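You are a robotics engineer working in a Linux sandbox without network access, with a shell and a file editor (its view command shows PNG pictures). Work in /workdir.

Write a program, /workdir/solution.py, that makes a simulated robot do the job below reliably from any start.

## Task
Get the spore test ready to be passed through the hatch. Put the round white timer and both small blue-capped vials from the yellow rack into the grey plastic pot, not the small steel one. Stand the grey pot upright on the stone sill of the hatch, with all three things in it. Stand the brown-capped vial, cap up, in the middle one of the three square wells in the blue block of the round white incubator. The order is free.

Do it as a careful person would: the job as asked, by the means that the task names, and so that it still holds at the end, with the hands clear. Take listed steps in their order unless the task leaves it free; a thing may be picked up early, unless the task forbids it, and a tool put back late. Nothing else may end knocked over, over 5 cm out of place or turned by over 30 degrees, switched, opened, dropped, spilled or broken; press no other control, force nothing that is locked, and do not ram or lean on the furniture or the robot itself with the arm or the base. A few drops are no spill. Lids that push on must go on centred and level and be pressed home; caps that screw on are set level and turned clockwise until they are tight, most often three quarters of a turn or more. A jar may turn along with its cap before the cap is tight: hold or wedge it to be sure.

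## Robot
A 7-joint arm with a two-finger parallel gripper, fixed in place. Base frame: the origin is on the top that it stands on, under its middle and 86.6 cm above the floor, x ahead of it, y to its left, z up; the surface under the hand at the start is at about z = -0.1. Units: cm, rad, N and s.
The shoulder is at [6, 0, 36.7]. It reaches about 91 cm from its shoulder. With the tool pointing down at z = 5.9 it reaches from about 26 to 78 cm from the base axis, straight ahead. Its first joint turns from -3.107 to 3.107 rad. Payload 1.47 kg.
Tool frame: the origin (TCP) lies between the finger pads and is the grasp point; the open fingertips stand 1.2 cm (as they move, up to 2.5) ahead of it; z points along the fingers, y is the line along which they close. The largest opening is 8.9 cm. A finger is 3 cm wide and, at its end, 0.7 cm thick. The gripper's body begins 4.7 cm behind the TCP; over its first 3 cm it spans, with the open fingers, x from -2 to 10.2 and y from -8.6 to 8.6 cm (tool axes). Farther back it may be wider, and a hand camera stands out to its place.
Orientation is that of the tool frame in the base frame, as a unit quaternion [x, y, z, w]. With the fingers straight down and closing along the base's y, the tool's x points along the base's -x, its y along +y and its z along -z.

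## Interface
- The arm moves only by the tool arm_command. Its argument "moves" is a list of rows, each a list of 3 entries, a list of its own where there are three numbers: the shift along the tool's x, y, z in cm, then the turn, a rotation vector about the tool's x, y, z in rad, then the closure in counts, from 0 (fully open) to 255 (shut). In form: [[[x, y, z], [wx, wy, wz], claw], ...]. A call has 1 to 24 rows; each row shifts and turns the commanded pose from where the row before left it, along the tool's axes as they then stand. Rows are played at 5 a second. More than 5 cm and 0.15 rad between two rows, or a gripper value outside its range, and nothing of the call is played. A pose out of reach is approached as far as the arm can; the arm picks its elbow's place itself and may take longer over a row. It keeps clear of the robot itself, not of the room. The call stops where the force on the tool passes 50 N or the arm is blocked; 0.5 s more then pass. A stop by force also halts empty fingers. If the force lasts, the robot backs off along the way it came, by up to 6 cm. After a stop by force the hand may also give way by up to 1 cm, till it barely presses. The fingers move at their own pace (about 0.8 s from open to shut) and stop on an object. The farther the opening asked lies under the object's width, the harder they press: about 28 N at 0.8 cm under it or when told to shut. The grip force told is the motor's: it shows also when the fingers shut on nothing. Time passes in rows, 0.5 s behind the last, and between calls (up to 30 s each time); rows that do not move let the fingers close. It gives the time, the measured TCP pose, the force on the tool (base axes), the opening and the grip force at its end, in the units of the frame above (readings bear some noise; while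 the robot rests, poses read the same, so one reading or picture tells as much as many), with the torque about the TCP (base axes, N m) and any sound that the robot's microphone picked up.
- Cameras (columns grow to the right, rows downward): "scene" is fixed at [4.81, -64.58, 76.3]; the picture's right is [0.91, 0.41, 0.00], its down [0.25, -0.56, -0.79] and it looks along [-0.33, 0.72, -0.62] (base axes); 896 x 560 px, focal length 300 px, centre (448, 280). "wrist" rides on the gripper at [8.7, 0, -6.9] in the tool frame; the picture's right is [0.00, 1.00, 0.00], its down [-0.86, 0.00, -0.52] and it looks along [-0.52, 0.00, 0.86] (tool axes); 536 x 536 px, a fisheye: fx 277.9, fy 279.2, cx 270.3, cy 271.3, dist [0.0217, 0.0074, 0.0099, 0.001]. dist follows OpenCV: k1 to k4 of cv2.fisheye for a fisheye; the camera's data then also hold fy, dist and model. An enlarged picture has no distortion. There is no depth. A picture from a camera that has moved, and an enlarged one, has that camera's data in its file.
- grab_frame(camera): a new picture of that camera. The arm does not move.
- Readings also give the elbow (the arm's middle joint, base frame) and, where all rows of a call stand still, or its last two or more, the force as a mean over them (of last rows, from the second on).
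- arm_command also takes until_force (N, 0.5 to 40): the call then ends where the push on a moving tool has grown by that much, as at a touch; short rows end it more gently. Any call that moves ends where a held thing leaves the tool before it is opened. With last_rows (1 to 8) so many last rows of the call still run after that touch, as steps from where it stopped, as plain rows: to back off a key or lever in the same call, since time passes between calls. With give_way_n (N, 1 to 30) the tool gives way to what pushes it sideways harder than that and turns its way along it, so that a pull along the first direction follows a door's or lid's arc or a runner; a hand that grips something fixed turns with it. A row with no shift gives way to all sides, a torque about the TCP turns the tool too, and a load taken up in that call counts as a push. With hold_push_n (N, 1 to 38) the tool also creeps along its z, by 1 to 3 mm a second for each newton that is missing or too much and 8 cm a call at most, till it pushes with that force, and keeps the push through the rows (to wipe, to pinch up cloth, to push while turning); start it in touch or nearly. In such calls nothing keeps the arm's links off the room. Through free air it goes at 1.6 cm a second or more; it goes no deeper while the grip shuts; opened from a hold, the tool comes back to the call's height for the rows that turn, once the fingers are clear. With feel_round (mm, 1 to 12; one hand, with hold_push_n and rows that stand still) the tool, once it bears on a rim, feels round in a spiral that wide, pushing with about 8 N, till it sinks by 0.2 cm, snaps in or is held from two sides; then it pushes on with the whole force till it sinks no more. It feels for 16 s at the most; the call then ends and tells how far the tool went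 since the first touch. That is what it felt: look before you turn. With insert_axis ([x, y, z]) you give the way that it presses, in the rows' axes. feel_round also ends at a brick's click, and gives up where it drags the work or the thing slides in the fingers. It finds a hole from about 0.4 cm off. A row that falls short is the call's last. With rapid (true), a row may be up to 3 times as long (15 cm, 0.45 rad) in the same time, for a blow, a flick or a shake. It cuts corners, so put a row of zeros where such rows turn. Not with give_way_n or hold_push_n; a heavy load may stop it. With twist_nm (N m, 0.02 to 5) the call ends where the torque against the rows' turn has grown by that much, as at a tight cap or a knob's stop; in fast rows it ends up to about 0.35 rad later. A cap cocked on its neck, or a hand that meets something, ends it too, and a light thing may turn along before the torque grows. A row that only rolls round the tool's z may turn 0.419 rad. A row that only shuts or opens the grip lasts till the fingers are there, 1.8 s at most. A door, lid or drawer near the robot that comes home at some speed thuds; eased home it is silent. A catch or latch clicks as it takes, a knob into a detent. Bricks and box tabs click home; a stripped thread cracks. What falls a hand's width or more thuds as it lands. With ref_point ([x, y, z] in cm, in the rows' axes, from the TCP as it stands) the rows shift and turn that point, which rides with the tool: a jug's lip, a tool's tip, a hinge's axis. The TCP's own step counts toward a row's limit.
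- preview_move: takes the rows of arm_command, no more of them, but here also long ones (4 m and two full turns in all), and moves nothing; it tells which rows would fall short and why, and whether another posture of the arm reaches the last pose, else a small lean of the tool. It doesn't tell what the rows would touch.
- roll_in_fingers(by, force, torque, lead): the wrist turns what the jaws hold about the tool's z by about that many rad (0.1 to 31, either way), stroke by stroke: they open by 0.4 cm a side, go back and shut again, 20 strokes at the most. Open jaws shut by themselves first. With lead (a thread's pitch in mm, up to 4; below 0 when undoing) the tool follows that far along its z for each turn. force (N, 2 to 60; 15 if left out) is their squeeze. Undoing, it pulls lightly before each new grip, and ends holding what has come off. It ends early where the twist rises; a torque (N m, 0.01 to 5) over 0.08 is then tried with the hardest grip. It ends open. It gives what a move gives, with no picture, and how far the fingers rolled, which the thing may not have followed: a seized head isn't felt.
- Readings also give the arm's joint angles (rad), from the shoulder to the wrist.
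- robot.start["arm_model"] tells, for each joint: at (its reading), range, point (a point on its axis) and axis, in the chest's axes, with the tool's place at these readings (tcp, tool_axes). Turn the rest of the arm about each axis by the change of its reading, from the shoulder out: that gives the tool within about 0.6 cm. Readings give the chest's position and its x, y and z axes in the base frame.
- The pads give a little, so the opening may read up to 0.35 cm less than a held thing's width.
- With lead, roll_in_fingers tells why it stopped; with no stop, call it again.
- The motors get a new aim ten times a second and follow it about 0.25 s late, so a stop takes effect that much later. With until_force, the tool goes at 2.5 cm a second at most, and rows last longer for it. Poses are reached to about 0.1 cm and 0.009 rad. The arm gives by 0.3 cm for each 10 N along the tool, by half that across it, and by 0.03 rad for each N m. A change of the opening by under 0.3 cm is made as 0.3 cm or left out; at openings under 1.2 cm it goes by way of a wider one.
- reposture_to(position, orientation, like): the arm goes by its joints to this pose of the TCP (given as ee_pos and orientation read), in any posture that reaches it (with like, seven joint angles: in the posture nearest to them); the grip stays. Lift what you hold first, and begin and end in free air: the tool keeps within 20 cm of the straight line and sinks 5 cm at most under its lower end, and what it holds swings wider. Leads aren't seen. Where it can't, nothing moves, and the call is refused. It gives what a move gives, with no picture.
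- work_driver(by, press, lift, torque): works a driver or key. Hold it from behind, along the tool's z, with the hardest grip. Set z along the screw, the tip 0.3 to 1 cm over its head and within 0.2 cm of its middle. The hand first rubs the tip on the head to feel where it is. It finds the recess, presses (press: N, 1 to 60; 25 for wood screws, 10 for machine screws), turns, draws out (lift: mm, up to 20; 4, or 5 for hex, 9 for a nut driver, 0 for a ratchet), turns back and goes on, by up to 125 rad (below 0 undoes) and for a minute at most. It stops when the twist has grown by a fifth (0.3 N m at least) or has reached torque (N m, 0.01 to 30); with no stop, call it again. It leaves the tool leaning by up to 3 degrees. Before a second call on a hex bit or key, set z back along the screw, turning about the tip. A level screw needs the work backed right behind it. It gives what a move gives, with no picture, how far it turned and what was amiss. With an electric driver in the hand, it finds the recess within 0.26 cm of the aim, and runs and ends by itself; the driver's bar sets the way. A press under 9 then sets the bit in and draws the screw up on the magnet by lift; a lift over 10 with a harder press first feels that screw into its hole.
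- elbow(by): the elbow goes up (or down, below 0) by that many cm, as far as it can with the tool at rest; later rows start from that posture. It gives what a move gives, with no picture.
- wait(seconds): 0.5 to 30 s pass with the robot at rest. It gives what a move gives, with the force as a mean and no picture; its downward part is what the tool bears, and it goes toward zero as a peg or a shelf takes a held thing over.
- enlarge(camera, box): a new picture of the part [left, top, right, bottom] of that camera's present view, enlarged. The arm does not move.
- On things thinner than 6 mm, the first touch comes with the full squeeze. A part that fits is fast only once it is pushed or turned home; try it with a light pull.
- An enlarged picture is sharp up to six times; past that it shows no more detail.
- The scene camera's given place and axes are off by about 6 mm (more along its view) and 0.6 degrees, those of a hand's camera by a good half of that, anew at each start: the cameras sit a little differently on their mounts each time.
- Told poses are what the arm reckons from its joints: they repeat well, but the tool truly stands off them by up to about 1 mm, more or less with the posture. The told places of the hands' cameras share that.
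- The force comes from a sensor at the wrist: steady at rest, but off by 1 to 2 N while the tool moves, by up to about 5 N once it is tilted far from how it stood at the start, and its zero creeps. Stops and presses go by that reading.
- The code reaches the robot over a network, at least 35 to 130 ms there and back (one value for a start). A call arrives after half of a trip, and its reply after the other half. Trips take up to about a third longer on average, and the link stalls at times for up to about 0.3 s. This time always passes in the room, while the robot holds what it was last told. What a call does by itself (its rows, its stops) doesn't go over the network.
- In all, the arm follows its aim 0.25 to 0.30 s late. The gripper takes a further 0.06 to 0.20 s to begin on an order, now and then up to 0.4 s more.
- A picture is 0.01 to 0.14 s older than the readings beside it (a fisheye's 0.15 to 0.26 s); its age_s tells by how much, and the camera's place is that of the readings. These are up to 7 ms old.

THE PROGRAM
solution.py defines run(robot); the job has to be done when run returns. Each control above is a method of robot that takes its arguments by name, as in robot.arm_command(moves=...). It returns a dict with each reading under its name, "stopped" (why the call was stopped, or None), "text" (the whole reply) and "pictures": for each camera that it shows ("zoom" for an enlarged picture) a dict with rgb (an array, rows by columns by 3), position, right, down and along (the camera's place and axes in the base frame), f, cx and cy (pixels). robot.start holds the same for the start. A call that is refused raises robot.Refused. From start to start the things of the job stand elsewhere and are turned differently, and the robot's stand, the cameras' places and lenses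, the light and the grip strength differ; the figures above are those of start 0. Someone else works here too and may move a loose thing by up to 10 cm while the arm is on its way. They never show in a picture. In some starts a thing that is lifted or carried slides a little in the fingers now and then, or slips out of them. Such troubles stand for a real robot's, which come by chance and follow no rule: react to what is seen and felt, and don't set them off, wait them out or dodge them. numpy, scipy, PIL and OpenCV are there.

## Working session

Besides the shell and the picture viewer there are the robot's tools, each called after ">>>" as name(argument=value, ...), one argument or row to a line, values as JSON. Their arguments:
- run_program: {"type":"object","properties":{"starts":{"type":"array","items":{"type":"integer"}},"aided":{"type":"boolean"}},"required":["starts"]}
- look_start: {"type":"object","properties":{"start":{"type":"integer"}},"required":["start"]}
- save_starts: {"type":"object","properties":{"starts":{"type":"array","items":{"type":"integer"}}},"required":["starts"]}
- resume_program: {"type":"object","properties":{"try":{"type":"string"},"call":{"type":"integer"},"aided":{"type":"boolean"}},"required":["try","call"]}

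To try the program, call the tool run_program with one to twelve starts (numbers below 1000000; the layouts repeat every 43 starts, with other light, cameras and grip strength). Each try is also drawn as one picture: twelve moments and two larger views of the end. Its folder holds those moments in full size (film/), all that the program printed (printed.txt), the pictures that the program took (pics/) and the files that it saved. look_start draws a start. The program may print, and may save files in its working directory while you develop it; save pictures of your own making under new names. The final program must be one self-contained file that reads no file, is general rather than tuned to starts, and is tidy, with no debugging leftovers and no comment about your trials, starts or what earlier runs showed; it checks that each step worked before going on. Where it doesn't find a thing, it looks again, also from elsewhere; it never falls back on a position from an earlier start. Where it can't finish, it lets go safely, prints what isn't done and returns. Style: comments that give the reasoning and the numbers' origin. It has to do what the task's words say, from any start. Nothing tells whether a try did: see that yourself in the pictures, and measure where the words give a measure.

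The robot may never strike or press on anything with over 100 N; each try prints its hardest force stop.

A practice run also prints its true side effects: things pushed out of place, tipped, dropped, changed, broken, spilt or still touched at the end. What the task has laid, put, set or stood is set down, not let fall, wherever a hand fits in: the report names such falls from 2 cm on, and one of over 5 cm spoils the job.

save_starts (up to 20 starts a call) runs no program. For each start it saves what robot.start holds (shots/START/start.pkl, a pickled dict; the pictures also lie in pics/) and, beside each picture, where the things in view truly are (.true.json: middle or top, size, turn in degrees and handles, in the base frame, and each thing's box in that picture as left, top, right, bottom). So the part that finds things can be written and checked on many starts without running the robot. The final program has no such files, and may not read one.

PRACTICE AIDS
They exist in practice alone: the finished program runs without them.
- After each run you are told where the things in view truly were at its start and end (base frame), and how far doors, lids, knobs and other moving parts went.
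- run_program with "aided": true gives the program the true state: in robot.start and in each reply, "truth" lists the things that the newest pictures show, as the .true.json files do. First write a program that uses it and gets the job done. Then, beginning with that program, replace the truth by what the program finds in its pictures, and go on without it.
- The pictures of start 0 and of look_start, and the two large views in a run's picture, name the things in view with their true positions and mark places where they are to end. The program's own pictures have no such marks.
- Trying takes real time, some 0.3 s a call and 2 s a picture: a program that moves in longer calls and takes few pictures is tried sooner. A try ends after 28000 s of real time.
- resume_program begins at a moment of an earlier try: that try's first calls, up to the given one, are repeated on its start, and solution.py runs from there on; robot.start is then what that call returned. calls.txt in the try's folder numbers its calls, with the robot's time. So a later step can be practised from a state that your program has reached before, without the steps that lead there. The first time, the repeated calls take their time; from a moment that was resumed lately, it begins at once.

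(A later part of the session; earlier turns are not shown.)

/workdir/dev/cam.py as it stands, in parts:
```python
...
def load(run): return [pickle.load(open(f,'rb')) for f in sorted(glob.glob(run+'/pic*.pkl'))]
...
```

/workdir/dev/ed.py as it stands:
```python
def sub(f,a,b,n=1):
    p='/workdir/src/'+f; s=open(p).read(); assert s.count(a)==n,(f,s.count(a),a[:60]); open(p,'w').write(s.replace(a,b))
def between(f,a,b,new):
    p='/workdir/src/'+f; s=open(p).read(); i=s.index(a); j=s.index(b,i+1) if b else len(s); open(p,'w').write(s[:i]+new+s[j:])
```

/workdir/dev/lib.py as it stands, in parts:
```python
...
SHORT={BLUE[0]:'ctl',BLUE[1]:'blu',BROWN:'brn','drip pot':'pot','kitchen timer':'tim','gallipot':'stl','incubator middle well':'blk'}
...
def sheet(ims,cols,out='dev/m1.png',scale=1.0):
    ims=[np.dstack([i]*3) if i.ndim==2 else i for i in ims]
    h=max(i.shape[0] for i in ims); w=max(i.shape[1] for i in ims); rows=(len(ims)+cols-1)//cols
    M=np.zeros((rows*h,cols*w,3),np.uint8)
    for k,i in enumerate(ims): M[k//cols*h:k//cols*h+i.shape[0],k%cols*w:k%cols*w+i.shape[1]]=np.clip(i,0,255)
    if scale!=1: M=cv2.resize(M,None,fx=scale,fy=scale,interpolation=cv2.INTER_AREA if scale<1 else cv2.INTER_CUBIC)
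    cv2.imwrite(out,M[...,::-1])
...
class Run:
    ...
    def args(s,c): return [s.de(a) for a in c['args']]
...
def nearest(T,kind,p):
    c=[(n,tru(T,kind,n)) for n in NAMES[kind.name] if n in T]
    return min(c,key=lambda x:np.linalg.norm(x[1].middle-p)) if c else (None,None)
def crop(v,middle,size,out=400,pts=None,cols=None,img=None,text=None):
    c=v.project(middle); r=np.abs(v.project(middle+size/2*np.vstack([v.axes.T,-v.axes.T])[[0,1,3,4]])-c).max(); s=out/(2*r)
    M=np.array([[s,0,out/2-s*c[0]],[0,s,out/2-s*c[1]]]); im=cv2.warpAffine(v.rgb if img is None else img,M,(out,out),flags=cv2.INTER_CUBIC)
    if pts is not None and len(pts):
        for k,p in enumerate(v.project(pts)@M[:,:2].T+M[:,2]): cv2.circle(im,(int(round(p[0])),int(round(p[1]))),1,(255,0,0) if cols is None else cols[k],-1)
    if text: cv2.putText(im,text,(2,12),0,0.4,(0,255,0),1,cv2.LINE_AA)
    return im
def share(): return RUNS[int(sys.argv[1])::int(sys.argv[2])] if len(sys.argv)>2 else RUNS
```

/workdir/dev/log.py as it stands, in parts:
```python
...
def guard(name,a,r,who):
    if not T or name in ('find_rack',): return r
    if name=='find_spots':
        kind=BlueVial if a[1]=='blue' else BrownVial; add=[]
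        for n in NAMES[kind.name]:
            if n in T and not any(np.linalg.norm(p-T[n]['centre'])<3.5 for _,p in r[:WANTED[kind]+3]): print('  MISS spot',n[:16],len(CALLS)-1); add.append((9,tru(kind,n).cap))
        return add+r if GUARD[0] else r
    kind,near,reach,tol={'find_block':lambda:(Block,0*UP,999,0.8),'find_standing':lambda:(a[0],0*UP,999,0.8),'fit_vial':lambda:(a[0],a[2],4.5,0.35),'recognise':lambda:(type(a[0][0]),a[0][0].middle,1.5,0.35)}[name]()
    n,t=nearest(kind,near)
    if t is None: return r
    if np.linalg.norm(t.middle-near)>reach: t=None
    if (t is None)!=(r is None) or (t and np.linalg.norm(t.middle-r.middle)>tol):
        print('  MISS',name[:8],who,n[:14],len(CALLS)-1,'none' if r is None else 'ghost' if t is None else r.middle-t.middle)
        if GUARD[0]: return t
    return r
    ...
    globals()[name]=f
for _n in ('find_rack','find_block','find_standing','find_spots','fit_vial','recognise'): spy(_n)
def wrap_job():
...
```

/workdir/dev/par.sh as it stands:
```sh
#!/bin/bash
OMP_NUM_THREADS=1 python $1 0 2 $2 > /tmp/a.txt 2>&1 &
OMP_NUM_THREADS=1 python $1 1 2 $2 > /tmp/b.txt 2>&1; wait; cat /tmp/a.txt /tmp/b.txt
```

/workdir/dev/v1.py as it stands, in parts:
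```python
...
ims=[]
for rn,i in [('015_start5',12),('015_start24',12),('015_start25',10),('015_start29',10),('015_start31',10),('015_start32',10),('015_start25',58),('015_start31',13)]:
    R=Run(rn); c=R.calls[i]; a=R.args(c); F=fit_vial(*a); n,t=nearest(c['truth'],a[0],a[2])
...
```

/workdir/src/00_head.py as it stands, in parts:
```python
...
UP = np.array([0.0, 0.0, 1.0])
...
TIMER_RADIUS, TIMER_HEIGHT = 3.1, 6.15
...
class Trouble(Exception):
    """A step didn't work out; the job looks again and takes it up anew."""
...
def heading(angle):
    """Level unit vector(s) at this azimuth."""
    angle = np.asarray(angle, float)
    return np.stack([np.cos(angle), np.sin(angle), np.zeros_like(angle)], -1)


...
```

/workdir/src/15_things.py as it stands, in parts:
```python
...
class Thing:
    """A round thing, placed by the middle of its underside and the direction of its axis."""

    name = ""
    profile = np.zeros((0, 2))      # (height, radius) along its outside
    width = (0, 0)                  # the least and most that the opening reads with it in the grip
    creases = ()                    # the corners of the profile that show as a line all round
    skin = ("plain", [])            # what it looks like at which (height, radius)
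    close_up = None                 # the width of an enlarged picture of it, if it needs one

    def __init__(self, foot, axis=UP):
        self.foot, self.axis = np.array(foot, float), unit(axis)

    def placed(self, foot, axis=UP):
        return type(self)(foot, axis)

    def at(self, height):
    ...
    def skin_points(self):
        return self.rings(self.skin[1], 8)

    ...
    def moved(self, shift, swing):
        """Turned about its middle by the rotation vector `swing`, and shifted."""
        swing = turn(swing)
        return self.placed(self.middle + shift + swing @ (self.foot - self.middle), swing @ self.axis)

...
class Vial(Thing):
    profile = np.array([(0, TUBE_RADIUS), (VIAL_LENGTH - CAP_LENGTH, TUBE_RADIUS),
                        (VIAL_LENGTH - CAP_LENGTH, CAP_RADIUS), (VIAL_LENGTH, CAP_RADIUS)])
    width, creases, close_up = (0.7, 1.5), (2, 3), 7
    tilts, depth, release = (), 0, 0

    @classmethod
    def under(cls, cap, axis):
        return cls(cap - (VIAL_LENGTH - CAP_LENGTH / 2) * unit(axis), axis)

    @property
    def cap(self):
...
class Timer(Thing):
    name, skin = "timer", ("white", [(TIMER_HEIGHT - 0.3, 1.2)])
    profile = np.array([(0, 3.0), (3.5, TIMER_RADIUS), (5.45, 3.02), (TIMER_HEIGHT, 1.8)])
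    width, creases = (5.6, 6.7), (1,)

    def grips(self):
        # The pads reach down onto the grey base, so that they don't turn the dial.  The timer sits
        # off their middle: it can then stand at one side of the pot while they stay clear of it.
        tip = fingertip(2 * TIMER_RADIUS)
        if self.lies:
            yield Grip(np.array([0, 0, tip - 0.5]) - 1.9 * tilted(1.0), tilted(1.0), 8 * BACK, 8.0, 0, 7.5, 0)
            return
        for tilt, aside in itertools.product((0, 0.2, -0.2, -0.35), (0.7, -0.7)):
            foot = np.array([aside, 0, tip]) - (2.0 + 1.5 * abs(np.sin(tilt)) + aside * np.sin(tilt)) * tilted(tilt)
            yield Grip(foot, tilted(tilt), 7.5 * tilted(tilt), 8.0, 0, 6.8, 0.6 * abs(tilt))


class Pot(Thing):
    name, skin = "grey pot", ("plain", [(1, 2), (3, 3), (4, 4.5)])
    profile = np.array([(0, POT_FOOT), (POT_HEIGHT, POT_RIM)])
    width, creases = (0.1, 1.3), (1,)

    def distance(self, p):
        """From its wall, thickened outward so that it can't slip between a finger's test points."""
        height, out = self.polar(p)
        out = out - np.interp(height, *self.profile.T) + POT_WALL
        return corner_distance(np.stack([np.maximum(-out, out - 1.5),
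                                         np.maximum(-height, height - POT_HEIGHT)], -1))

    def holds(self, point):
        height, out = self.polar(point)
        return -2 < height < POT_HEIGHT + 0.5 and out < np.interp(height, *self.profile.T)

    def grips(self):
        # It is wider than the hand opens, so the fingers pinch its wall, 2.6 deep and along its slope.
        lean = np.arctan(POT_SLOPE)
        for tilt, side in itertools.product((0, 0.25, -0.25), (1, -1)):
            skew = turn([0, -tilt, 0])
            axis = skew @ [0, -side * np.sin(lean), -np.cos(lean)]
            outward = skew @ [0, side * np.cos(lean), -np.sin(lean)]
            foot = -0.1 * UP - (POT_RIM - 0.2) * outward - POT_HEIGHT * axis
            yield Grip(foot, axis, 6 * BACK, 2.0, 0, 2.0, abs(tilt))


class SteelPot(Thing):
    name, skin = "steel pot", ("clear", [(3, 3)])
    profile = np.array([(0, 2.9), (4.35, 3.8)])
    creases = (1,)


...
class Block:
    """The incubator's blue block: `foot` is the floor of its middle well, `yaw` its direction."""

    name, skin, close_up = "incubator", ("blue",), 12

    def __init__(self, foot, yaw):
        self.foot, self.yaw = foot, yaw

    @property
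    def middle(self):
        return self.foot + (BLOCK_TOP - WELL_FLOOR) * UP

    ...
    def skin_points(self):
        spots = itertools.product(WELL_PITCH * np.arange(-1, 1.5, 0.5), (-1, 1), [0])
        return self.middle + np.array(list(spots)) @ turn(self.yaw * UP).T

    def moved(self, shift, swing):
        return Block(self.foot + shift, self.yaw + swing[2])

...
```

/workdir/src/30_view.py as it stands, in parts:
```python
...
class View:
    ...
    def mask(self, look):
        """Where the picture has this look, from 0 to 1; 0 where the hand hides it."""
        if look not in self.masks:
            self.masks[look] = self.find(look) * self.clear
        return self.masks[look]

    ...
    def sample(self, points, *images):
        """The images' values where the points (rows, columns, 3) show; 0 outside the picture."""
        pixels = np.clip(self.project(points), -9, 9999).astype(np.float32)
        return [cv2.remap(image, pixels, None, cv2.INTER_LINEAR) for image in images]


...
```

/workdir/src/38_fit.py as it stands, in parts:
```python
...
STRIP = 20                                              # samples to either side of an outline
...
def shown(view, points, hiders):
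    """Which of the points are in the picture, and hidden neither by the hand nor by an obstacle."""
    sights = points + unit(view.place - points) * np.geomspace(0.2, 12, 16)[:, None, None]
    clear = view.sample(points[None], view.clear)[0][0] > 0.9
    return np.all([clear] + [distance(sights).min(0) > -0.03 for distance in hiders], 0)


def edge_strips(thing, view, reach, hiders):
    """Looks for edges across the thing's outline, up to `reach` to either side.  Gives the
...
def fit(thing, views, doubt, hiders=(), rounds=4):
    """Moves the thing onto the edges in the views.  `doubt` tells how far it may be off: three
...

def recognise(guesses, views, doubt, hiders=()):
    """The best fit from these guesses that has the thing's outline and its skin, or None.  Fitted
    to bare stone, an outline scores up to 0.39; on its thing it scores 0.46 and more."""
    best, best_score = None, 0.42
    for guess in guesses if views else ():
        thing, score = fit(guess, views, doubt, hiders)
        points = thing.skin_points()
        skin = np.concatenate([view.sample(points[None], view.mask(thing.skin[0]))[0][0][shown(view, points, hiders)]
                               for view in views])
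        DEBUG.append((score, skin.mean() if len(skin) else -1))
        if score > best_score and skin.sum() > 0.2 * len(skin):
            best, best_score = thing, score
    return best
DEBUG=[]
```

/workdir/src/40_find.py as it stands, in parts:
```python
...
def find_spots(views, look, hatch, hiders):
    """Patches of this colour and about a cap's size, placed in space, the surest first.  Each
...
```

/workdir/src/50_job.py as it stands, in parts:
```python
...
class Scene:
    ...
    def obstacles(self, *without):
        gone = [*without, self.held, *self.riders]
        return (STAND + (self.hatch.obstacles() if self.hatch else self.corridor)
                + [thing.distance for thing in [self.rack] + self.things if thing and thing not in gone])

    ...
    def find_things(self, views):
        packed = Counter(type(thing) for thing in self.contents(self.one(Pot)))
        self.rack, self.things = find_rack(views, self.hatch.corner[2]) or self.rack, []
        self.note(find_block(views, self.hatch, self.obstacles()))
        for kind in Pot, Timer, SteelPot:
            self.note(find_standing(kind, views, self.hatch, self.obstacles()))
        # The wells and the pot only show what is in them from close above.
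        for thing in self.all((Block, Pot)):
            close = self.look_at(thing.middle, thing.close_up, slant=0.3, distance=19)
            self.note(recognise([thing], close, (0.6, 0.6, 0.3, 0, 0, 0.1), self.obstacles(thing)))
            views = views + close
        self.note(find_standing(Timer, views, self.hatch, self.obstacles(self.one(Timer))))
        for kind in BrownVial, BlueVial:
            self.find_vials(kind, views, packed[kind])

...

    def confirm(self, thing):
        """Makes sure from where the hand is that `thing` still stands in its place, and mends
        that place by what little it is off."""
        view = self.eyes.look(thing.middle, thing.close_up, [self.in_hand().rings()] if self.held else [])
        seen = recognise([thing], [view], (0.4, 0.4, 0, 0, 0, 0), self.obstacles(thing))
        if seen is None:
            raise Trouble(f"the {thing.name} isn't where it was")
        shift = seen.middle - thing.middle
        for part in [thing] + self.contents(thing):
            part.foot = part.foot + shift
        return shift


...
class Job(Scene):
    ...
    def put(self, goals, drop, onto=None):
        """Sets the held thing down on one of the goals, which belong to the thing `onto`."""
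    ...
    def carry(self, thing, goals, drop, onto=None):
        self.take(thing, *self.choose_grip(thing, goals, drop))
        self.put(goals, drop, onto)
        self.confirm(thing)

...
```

```bash
cd /workdir && cat > dev/t2.py <<'EOF'
exec(open('/workdir/dev/lib.py').read())
out=[]
for d in share():
    R=Run(d); prev=None
    for i,c in enumerate(R.calls):
        if c['name']!='recognise' or not c['truth']: prev=None; continue
        a=R.args(c); g=a[0][0]; DEBUG.clear(); F=recognise(*a); n,t=nearest(c['truth'],type(g),g.middle); dbg=max(DEBUG,default=(0,0))
        who=c['stack'][1] if c['stack'][0]=='confirm' else 'close'
        if who=='take' and prev=='take': who='take2'
        prev=who
        G=fit(g,*a[1:])[0] if a[1] else g
        out.append((SHORT[n],who,R.name,i,F is not None,np.linalg.norm(t.middle-g.middle),np.hypot(*(G.middle-t.middle)[:2]),np.linalg.norm(G.middle-g.middle),*dbg[:2],c['truth'][n].get('tilt',0)))
pickle.dump(out,open('/tmp/o%s.pkl'%sys.argv[1],'wb'))
EOF
cat > dev/t2s.py <<'EOF'
import pickle,numpy as np
O=pickle.load(open('/tmp/o0.pkl','rb'))+pickle.load(open('/tmp/o1.pkl','rb'))
for key in sorted({o[:2] for o in O}):
    rows=[o for o in O if o[:2]==key and o[5]<1.5]; A=np.array([o[4:] for o in rows],float)
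    print(key,len(A),'ok',int(A[:,0].sum()),'err med %.2f max %.2f'%(np.median(A[:,2]),A[:,2].max()),'shift %.2f %.2f'%(np.median(A[:,3]),A[:,3].max()),'score min %.2f med %.2f'%(A[:,4].min(),np.median(A[:,4])),'skin min %.2f med %.2f'%(A[:,5].min(),np.median(A[:,5])),'worst',rows[A[:,4].argmin()][2:4])
for o in O:
    if o[5]>=1.5: print('moved',o[:5],np.round(o[5:],2))
EOF
dev/par.sh dev/t2.py; python dev/t2s.py
```

```text
('blk', 'close') 35 ok 35 err med 0.09 max 0.16 shift 0.13 0.29 score min 0.57 med 0.68 skin min 0.95 med 1.00 worst ('014_20', 32)
('blk', 'put') 14 ok 14 err med 0.09 max 0.15 shift 0.03 0.07 score min 0.56 med 0.67 skin min 1.00 med 1.00 worst ('014_20', 14)
('blu', 'carry') 14 ok 14 err med 0.11 max 0.19 shift 0.12 0.23 score min 0.51 med 0.57 skin min 0.38 med 1.00 worst ('015_36', 30)
('blu', 'take') 14 ok 14 err med 0.06 max 0.11 shift 0.04 0.11 score min 0.56 med 0.67 skin min 1.00 med 1.00 worst ('015_31', 22)
('blu', 'take2') 12 ok 12 err med 0.06 max 0.13 shift 0.03 0.04 score min 0.56 med 0.64 skin min 1.00 med 1.00 worst ('015_36', 28)
('brn', 'carry') 14 ok 14 err med 0.06 max 0.15 shift 0.06 0.13 score min 0.63 med 0.75 skin min 1.00 med 1.00 worst ('014_20', 15)
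('brn', 'take') 14 ok 14 err med 0.06 max 0.15 shift 0.05 0.15 score min 0.59 med 0.72 skin min 1.00 med 1.00 worst ('015_36', 15)
('brn', 'take2') 12 ok 12 err med 0.07 max 0.15 shift 0.03 0.05 score min 0.53 med 0.66 skin min 0.50 med 0.75 worst ('015_36', 16)
('ctl', 'carry') 14 ok 13 err med 0.07 max 0.19 shift 0.14 0.27 score min 0.39 med 0.53 skin min 0.50 med 1.00 worst ('015_28', 25)
('ctl', 'take') 14 ok 14 err med 0.06 max 0.15 shift 0.04 0.15 score min 0.53 med 0.55 skin min 1.00 med 1.00 worst ('015_28', 22)
('ctl', 'take2') 12 ok 12 err med 0.07 max 0.14 shift 0.03 0.08 score min 0.44 med 0.51 skin min 0.78 med 1.00 worst ('015_28', 23)
('pot', 'carry') 15 ok 0 err med 0.08 max 0.48 shift 0.43 0.74 score min 0.39 med 0.58 skin min 0.00 med 0.07 worst ('015_36', 33)
('pot', 'close') 35 ok 20 err med 0.07 max 0.16 shift 0.26 0.63 score min 0.47 med 0.60 skin min 0.00 med 0.70 worst ('015_31', 7)
('pot', 'put') 42 ok 17 err med 0.08 max 0.35 shift 0.10 0.35 score min 0.49 med 0.61 skin min -1.00 med 0.12 worst ('015_35', 28)
('pot', 'take') 16 ok 1 err med 0.11 max 0.25 shift 0.10 0.30 score min 0.47 med 0.55 skin min 0.00 med 0.10 worst ('015_5', 30)
('pot', 'take2') 13 ok 5 err med 0.12 max 0.20 shift 0.12 0.20 score min 0.49 med 0.56 skin min 0.00 med 0.13 worst ('015_33', 31)
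('tim', 'carry') 14 ok 14 err med 0.09 max 0.23 shift 0.10 0.31 score min 0.45 med 0.48 skin min 1.00 med 1.00 worst ('015_35', 21)
('tim', 'take') 17 ok 17 err med 0.10 max 0.21 shift 0.07 0.23 score min 0.57 med 0.63 skin min 1.00 med 1.00 worst ('014_20', 16)
('tim', 'take2') 13 ok 6 err med 0.10 max 0.18 shift 0.05 0.09 score min 0.51 med 0.54 skin min 0.00 med 0.07 worst ('015_31', 19)
moved ('tim', 'take2', '015_34', 19, False) [6.71 6.75 0.43 0.18 0.   0.  ]
moved ('tim', 'take2', '015_25', 19, False) [8.09 8.13 0.33 0.27 0.   0.  ]
```

```bash
cd /workdir && cat > dev/t3.py <<'EOF'
exec(open('/workdir/dev/lib.py').read())
out=[]; rng=np.random.default_rng(1); D=0.6
for d in share():
    R=Run(d); prev=None
    for i,c in enumerate(R.calls):
        if c['name']!='recognise' or not c['truth'] or c['stack'][0]!='confirm': prev=None; continue
        a=R.args(c); g=a[0][0]; n,t=nearest(c['truth'],type(g),g.middle); who=c['stack'][1]
        if who=='take' and prev=='take': who='take2'
        prev=who
        if np.linalg.norm(t.middle-g.middle)>1.5: continue
        for r in (0.4,0.8,1.5,2.2,3,4):
            if g.close_up and r>g.close_up/3: continue
            off=(t.middle-g.middle)*[1,1,0]+r*heading(rng.uniform(0,7)); h=g.moved(off,0*UP); DEBUG.clear(); recognise([h],a[1],(D,D,0,0,0,0),a[3]); G=fit(h,a[1],(D,D,0,0,0,0),a[3])[0]
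            out.append((SHORT[n],who,r,np.hypot(*(G.middle-t.middle)[:2]),*DEBUG[0][:2]))
pickle.dump(out,open('/tmp/o%s.pkl'%sys.argv[1],'wb'))
EOF
cat > dev/t3s.py <<'EOF'
import pickle,numpy as np
np.set_printoptions(precision=2,suppress=True,linewidth=180)
O=pickle.load(open('/tmp/o0.pkl','rb'))+pickle.load(open('/tmp/o1.pkl','rb'))
for key in sorted({o[0] for o in O}):
    A=np.array([o[2:] for o in O if o[0]==key],float); good=A[:,1]<0.35; bad=A[:,1]>0.6; m=A[:,2]+0.15*np.maximum(A[:,3],0)
    print(key,'capture',[round(good[A[:,0]==r].mean(),2).item() for r in (0.4,0.8,1.5)],'real low',np.sort(m[good])[:6],'null high',np.sort(m[bad])[-8:],len(m[bad]),'null score',np.sort(A[bad,2])[-3:])
EOF
dev/par.sh dev/t3.py; python dev/t3s.py
```

```text
blk capture [1.0, 0.64, 0.0] real low [0.72 0.72 0.78 0.78 0.79 0.79] null high [0.54 0.54 0.55 0.55 0.57 0.57 0.58 0.59] 60 null score [0.46 0.47 0.47]
blu capture [1.0, 0.42, 0.0] real low [0.54 0.55 0.62 0.66 0.66 0.67] null high [0.44 0.44 0.44 0.45 0.46 0.46 0.5  0.5 ] 102 null score [0.46 0.46 0.5 ]
brn capture [1.0, 0.45, 0.0] real low [0.52 0.54 0.65 0.69 0.7  0.7 ] null high [0.39 0.39 0.41 0.41 0.42 0.43 0.44 0.49] 101 null score [0.43 0.44 0.49]
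ctl capture [1.0, 0.5, 0.0] real low [0.48 0.54 0.54 0.56 0.56 0.61] null high [0.43 0.44 0.44 0.44 0.45 0.48 0.49 0.5 ] 99 null score [0.44 0.44 0.45]
pot capture [1.0, 0.95, 0.26] real low [0.39 0.42 0.42 0.44 0.45 0.46] null high [0.51 0.52 0.53 0.53 0.54 0.54 0.55 0.61] 314 null score [0.49 0.5  0.57]
tim capture [1.0, 1.0, 0.2] real low [0.5  0.5  0.51 0.53 0.53 0.54] null high [0.47 0.47 0.49 0.49 0.49 0.5  0.54 0.55] 164 null score [0.41 0.42 0.43]
```

```bash
cd /workdir && cat > dev/v2.py <<'EOF'
exec(open('/workdir/dev/lib.py').read())
ims=[]
for rn,i in [('015_start31',19),('015_start27',19),('015_start36',33),('015_start28',25),('015_start35',21),('015_start5',30)]:
    R=Run(rn); c=R.calls[i]; a=R.args(c); g=a[0][0]; F,sc=fit(g,*a[1:]); v=a[1][0]; size=g.profile[:,1].max()*2+5
    pts,_,e=edge_strips(F,v,0.03,a[3]); cols=[(int(255*(1-x)),int(255*x),0) for x in e[:,STRIP]]
    ims.append(crop(v,F.middle,size,310,pts,cols,text=rn[9:]+' %.2f'%sc)); sp=F.skin_points()
    ims.append(crop(v,F.middle,size,310,sp[shown(v,sp,a[3])],img=np.uint8(255*np.dstack([v.mask('plain')*0.5,v.mask(g.skin[0]),v.clear*0.5]))))
sheet(ims,4)
EOF
OMP_NUM_THREADS=1 python dev/v2.py
```

```text
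(no output)
```

View /workdir/dev/m1.png

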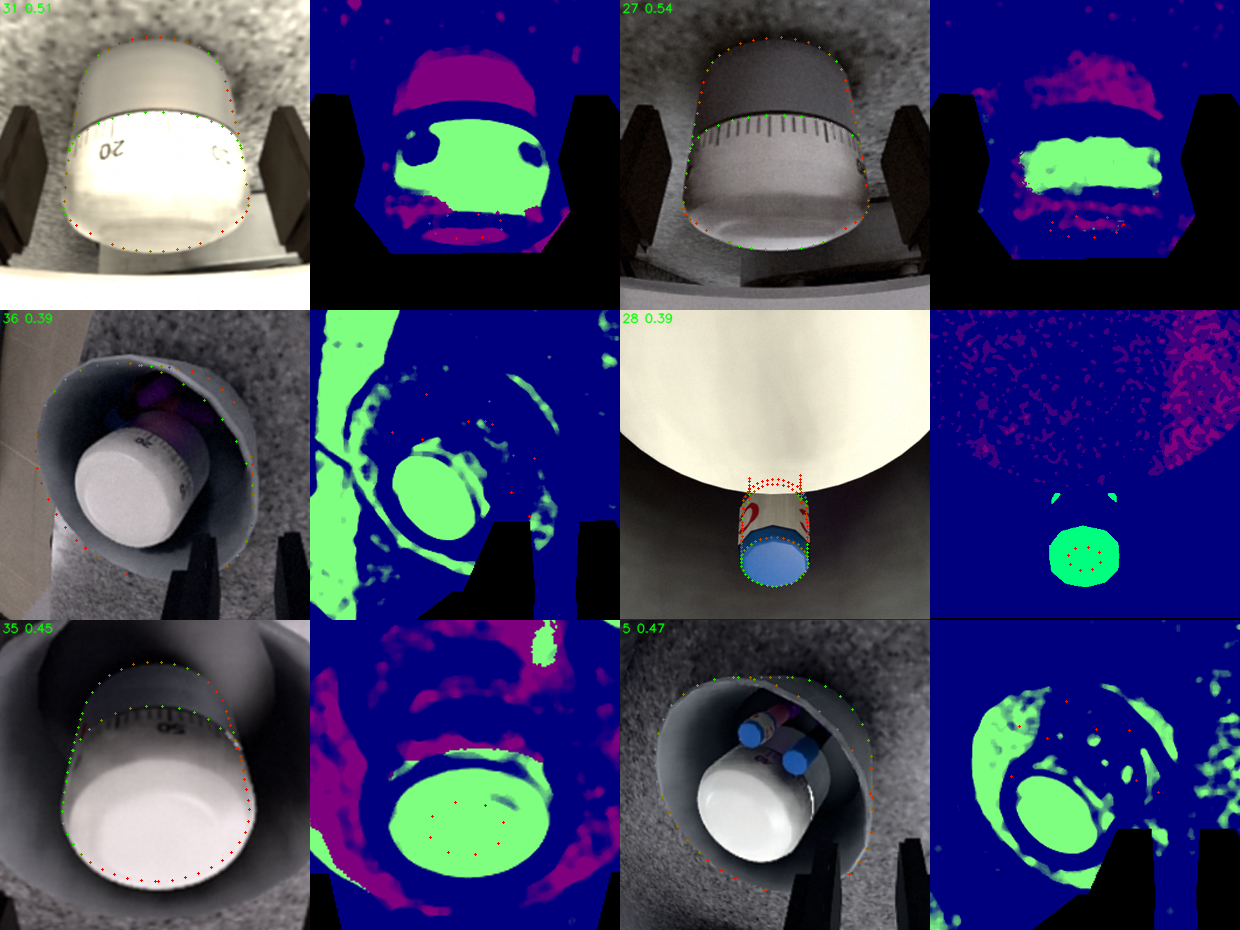

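```bash
cd /workdir && python - <<'EOF'
exec(open('dev/ed.py').read())
sub('15_things.py','''    skin = ("plain", [])            # what it looks like at which (height, radius)
''','''    skin = ("clear", [(3, 2)])      # what it looks like at which (height, radius)
    least = (0.4, 0.15)             # the least scores for outline and skin at which it counts as seen
''')
sub('15_things.py','''    name, skin = "grey pot", ("plain", [(1, 2), (3, 3), (4, 4.5)])''','''    name = "grey pot"''')
sub('15_things.py','''    name, skin = "steel pot", ("clear", [(3, 3)])''','''    name = "steel pot"''')
sub('15_things.py','''("white", [(TIMER_HEIGHT - 0.3, 1.2)])''','''("white", [(4.3, 1.2), (5.0, 2.0), (5.8, 1.2)])''')
sub('15_things.py','''    width, creases, close_up = (0.7, 1.5), (2, 3), 7''','''    width, creases, close_up, least = (0.7, 1.5), (2, 3), 7, (0.33, 0.3)''')
sub('15_things.py','''    name, skin, close_up = "incubator", ("blue",), 12''','''    name, skin, close_up, least = "incubator", ("blue",), 12, (0.45, 0.6)''')
between('38_fit.py','def recognise(','DEBUG=[]','''def recognise(guesses, views, doubt, hiders=()):
    """The best fit from these guesses that has the thing's outline and its skin, or None."""
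    best, best_merit = None, 0
    for guess in guesses if views else ():
        thing, score = fit(guess, views, doubt, hiders)
        points = thing.skin_points()
        skin = np.concatenate([view.sample(points[None], view.mask(thing.skin[0]))[0][0][shown(view, points, hiders)]
                               for view in views])
        skin = skin.sum() / max(len(skin), 1)
        DEBUG.append((score, skin))
        if score > thing.least[0] and skin > thing.least[1] and score + 0.25 * skin > best_merit:
            best, best_merit = thing, score + 0.25 * skin
    return best


def find_near(thing, views, hiders, rise=0.15):
    """The thing within about 2 cm of where it was.  An outline that covers only part of it can
    score nearly as well as the right one, so the guesses are spread all round."""
    spread = 0.8 if isinstance(thing, Vial) else 1.4
    guesses = [thing.moved(shift, 0 * UP) for shift in [0 * UP, *(spread * heading(np.arange(6) * np.pi / 3))]]
    rough = recognise(guesses, views, (spread / 2, spread / 2, rise, 0, 0, 0.1), hiders)
    return rough and (recognise([rough], views, (0.2, 0.2, rise, 0, 0, 0.03), hiders) or rough)
''')
sub('50_job.py','recognise([thing], close, (0.6, 0.6, 0.3, 0, 0, 0.1), self.obstacles(thing))','find_near(thing, close, self.obstacles(thing), 0.3)')
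sub('50_job.py','''        seen = recognise([thing], [view], (0.4, 0.4, 0, 0, 0, 0), self.obstacles(thing))
        if seen is None:
            raise Trouble(f"the {thing.name} isn't where it was")
        shift = seen.middle - thing.middle
''','''        seen = find_near(thing, [view], self.obstacles(thing))
        if seen is None or np.linalg.norm(seen.middle - thing.middle) > within:
            raise Trouble(f"the {thing.name} isn't where it was")
        shift = (seen.middle - thing.middle) * [1, 1, 0]
''')
sub('50_job.py','def confirm(self, thing):','def confirm(self, thing, within=0.9):')
sub('50_job.py','''        self.put(goals, drop, onto)
        self.confirm(thing)''','''        self.put(goals, drop, onto)
        self.confirm(thing, within=2.5)''')
EOF
sed -i "s/'fit_vial','recognise'): spy/'fit_vial','find_near'): spy/; s/'recognise':lambda:(type(a\[0\]\[0\]),a\[0\]\[0\].middle,1.5,0.35)/'find_near':lambda:(type(a[0]),a[0].middle,2.0,0.35)/" dev/log.py
cat > dev/t2.py <<'EOF'
exec(open('/workdir/dev/lib.py').read())
out=[]
for d in share():
    R=Run(d); prev=None
    for i,c in enumerate(R.calls):
        if c['name'] not in('recognise','find_near') or not c['truth']: prev=None; continue
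        a=R.args(c); who=c['stack'][1] if c['stack'][0]=='confirm' else 'close'
        if c['name']=='recognise': a=[a[0][0],a[1],a[3]]+[0.3]*(who=='close')
        g=a[0]; DEBUG.clear(); t0=time.process_time(); F=find_near(*a); n,t=nearest(c['truth'],type(g),g.middle); dbg=DEBUG[-1] if F else max(DEBUG,default=(0,0))
        if who=='take' and prev=='take': who='take2'
        prev=who; G=F or g
        out.append((SHORT[n],who,R.name,i,F is not None,np.linalg.norm(t.middle-g.middle),np.hypot(*(G.middle-t.middle)[:2]),np.linalg.norm(G.middle-g.middle),*dbg[:2],time.process_time()-t0))
pickle.dump(out,open('/tmp/o%s.pkl'%sys.argv[1],'wb'))
EOF
sed -i "s/'worst',/'t%.1f'%A[:,6].mean(),'worst',/" dev/t2s.py
cat > dev/t4.py <<'EOF'
exec(open('/workdir/dev/lib.py').read())
for d in share():
    R=Run(d); s=R.name
    for i,c in enumerate(R.calls):
        if c['name']!='find_spots' or not c['truth']: continue
        a=R.args(c); kind=BlueVial if a[1]=='blue' else BrownVial; s+=' |%d%s'%(i,a[1][:2])
        for v,p in find_spots(*a)[:5]:
            n,t=nearest(c['truth'],kind,p-2*UP); inpot=np.hypot(*(p-c['truth']['drip pot']['centre'])[:2])<6
            s+=' %.1f'%v+('p' if inpot else '' if np.linalg.norm(p-t.cap)<1.3 else 'x' if v<1.5 else 'X(%.0f,%.0f,%.0f)'%tuple((p-t.cap)@R.hatch.axes))
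    print(s,flush=True)
EOF
dev/par.sh dev/t2.py; python dev/t2s.py; dev/par.sh dev/t4.py
```

```text
('blk', 'close') 35 ok 35 err med 0.08 max 0.16 shift 0.13 0.29 score min 0.57 med 0.68 skin min 0.95 med 1.00 t0.7 worst ('014_20', 32)
('blk', 'put') 14 ok 14 err med 0.08 max 0.17 shift 0.09 0.20 score min 0.67 med 0.71 skin min 1.00 med 1.00 t0.3 worst ('015_29', 17)
('blu', 'carry') 14 ok 14 err med 0.13 max 0.22 shift 0.17 0.26 score min 0.54 med 0.57 skin min 0.38 med 1.00 t0.4 worst ('015_5', 25)
('blu', 'take') 14 ok 14 err med 0.06 max 0.12 shift 0.09 0.15 score min 0.56 med 0.67 skin min 1.00 med 1.00 t0.3 worst ('015_31', 22)
('blu', 'take2') 12 ok 12 err med 0.08 max 0.17 shift 0.11 0.20 score min 0.57 med 0.67 skin min 1.00 med 1.00 t0.3 worst ('015_36', 28)
('brn', 'carry') 14 ok 14 err med 0.07 max 0.15 shift 0.12 0.19 score min 0.69 med 0.77 skin min 1.00 med 1.00 t0.3 worst ('015_36', 18)
('brn', 'take') 14 ok 14 err med 0.06 max 0.15 shift 0.11 0.25 score min 0.62 med 0.73 skin min 1.00 med 1.00 t0.3 worst ('015_36', 15)
('brn', 'take2') 12 ok 12 err med 0.07 max 0.15 shift 0.06 0.20 score min 0.61 med 0.67 skin min 0.50 med 0.75 t0.3 worst ('015_36', 16)
('ctl', 'carry') 14 ok 14 err med 0.08 max 0.14 shift 0.13 0.28 score min 0.42 med 0.53 skin min 0.50 med 1.00 t0.4 worst ('015_28', 25)
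('ctl', 'take') 14 ok 14 err med 0.08 max 0.22 shift 0.18 0.31 score min 0.53 med 0.58 skin min 1.00 med 1.00 t0.3 worst ('014_20', 19)
('ctl', 'take2') 12 ok 12 err med 0.11 max 0.24 shift 0.12 0.21 score min 0.49 med 0.52 skin min 0.88 med 1.00 t0.3 worst ('015_5', 27)
('pot', 'carry') 15 ok 14 err med 0.08 max 1.98 shift 0.46 1.97 score min 0.41 med 0.58 skin min 0.00 med 1.00 t0.2 worst ('015_28', 32)
('pot', 'close') 35 ok 34 err med 0.06 max 0.40 shift 0.28 0.67 score min 0.48 med 0.60 skin min 0.00 med 1.00 t0.2 worst ('015_31', 7)
('pot', 'put') 42 ok 40 err med 0.10 max 2.38 shift 0.22 2.42 score min 0.43 med 0.65 skin min 0.00 med 1.00 t0.1 worst ('015_33', 28)
('pot', 'take') 16 ok 16 err med 0.09 max 1.66 shift 0.12 1.56 score min 0.44 med 0.57 skin min 0.00 med 1.00 t0.2 worst ('015_28', 30)
('pot', 'take2') 13 ok 12 err med 0.09 max 0.23 shift 0.10 0.23 score min 0.50 med 0.58 skin min 0.00 med 1.00 t0.2 worst ('015_25', 72)
('tim', 'carry') 14 ok 14 err med 0.09 max 0.14 shift 0.36 0.44 score min 0.64 med 0.68 skin min 0.87 med 0.95 t0.2 worst ('015_34', 36)
('tim', 'take') 17 ok 17 err med 0.09 max 0.20 shift 0.10 0.22 score min 0.58 med 0.65 skin min 0.93 med 1.00 t0.2 worst ('015_29', 19)
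('tim', 'take2') 13 ok 12 err med 0.09 max 0.14 shift 0.06 0.15 score min 0.51 med 0.56 skin min 0.00 med 0.32 t0.2 worst ('015_24', 34)
moved ('tim', 'take2', '015_34', 19, False) [6.71 6.71 0.   0.2  0.   0.18]
moved ('tim', 'take2', '015_25', 19, False) [8.09 8.09 0.   0.37 0.02 0.18]
014_20 |8br 3.0 0.5x 0.3x 0.3x |10bl 5.0 5.0 |34br 5.0 |36bl 4.5p 0.9p |46br 5.0 |48bl 6.0p 1.3p 0.3p
015_24 |9br 3.9 1.6X(-1,1,6) 0.8x 0.6x |11bl 5.9 5.0 3.4X(30,16,2) 3.2 2.3X(28,10,-4) |28br 5.0 0.7x 0.6x 0.6x 0.5x |30bl 5.8 5.0 3.4 2.9X(31,16,2) 2.6X(25,16,2) |55br 5.0 0.6x 0.4x |57bl 6.0p 2.8X(50,-10,7) 2.3X(53,-16,1) 0.8x 0.5p |71br 5.0 |73bl 6.0p 2.7X(56,-30,-6) 2.5X(51,-31,-5) 2.0p 1.8X(54,-37,-12)
015_27 |9br 4.3 0.6x |11bl 5.0 4.0 |41br 5.0 0.6x |43bl 1.2x 1.0x 0.9x
015_29 |9br 5.0 0.4x 0.4x |11bl 5.4X(25,17,2) 5.0 4.5 |42br 5.0 0.6x 0.4x 0.4x |44bl 1.5p 1.0p 0.3x
015_32 |9br 5.0 0.5x 0.4x |11bl 5.0 3.2 0.9x 0.2p |41br 5.0 |43bl 1.8p 1.0p 0.9x 0.7p 0.4x
015_34 |9br 4.0 0.7x 0.3x 0.2x |11bl 4.5 4.0 0.6x 0.5x 0.3x |28br 5.0 0.4x 0.3x |30bl 4.2 4.0 0.9x 0.3x |56br 5.0 |58bl 2.0p 1.5p 1.2x 0.6x 0.2x
015_36 |9br 5.5 1.4 1.0x 0.6x 0.3x |11bl 5.0 4.9 4.9X(-46,55,5) 3.1X(25,16,2) 1.9X(-66,17,-4) |42br 5.0 4.6 1.0x 0.6x |44bl 2.5X(-49,-35,-6) 1.9p 1.8p 1.7p 1.6X(-27,-41,4)
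014_23 |8br 4.0 0.9x 0.4x 0.3x |10bl 5.0 4.8 2.3X(27,16,3) |34br 5.0 0.6x |36bl 5.2p 5.0p 2.2X(5,8,0)
015_25 |9br 4.9 0.9x 0.6x |11bl 5.1 4.3 4.0 1.7X(-51,53,6) 0.7x |28br 5.0 0.7x 0.6x |30bl 5.0 4.0 2.4X(-50,53,6) 1.5x 0.4x |41br 5.0 0.8x 0.6x |43bl 5.0 4.2 1.6X(-53,55,5) 0.4x |54br 5.0 0.6x |56bl 5.0 4.2 4.0 2.0X(-52,54,5) 0.4x |82br 5.0 0.9x 0.6x |84bl 4.0p 3.8p 0.4x
015_28 |9br 3.9 0.6x |11bl 6.0 5.0 |41br 5.0 0.6x |43bl 5.7p 2.0p
015_31 |9br 4.6 4.3 1.0x |11bl 5.0 4.2 1.3x |41br 5.0 |43bl 3.3X(12,8,3) 1.0p 0.8p
015_33 |9br 4.0 0.6x 0.2x |11bl 4.6 4.0 2.9X(25,16,2) 0.3x 0.3p |41br 5.0 0.6x |43bl 2.0p 2.0p 1.0p 0.9p
015_35 |9br 5.0 1.9X(18,-22,2) |11bl 6.0 4.9 |41br 5.0 1.6X(-18,-37,-2) |43bl 3.4p 2.0p 1.2x 0.2x
015_5 |9br 4.5 1.0x 0.6x |11bl 6.0 4.5 3.0X(25,16,2) 0.9x 0.9x |41br 5.0 0.9x 0.6x |43bl 2.8X(46,-36,-2) 2.2X(2,3,5) 1.2x 1.1x 0.9x
```

```bash
cd /workdir && cat > dev/v2.py <<'EOF'
exec(open('/workdir/dev/lib.py').read())
O=pickle.load(open('/tmp/o0.pkl','rb'))+pickle.load(open('/tmp/o1.pkl','rb'))
ims=[]
for o in [o for o in O if o[5]<1.5 and (o[6]>0.35 or (not o[4] and o[0]!='pot'))][:8]:
    R=Run(o[2].replace('_','_start')); c=R.calls[o[3]]; a=R.args(c)
    if c['name']=='recognise': a=[a[0][0],a[1],a[3]]
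    g=a[0]; v=a[1][0]; size=g.profile[:,1].max()*2+5; n,t=nearest(c['truth'],type(g),g.middle)
    for F in (find_near(*a) or g,t):
        F,sc=fit(F,a[1],(0.1,0.1,0.1,0,0,0),a[2]); pts,_,e=edge_strips(F,v,0.03,a[2]); cols=[(int(255*(1-x)),int(255*x),0) for x in e[:,STRIP]]
        ims.append(crop(v,t.middle,size,310,pts,cols,text=o[2]+o[1]+' %.2f'%sc))
sheet(ims,4)
EOF
OMP_NUM_THREADS=1 python dev/v2.py
```

```text
(no output)
```

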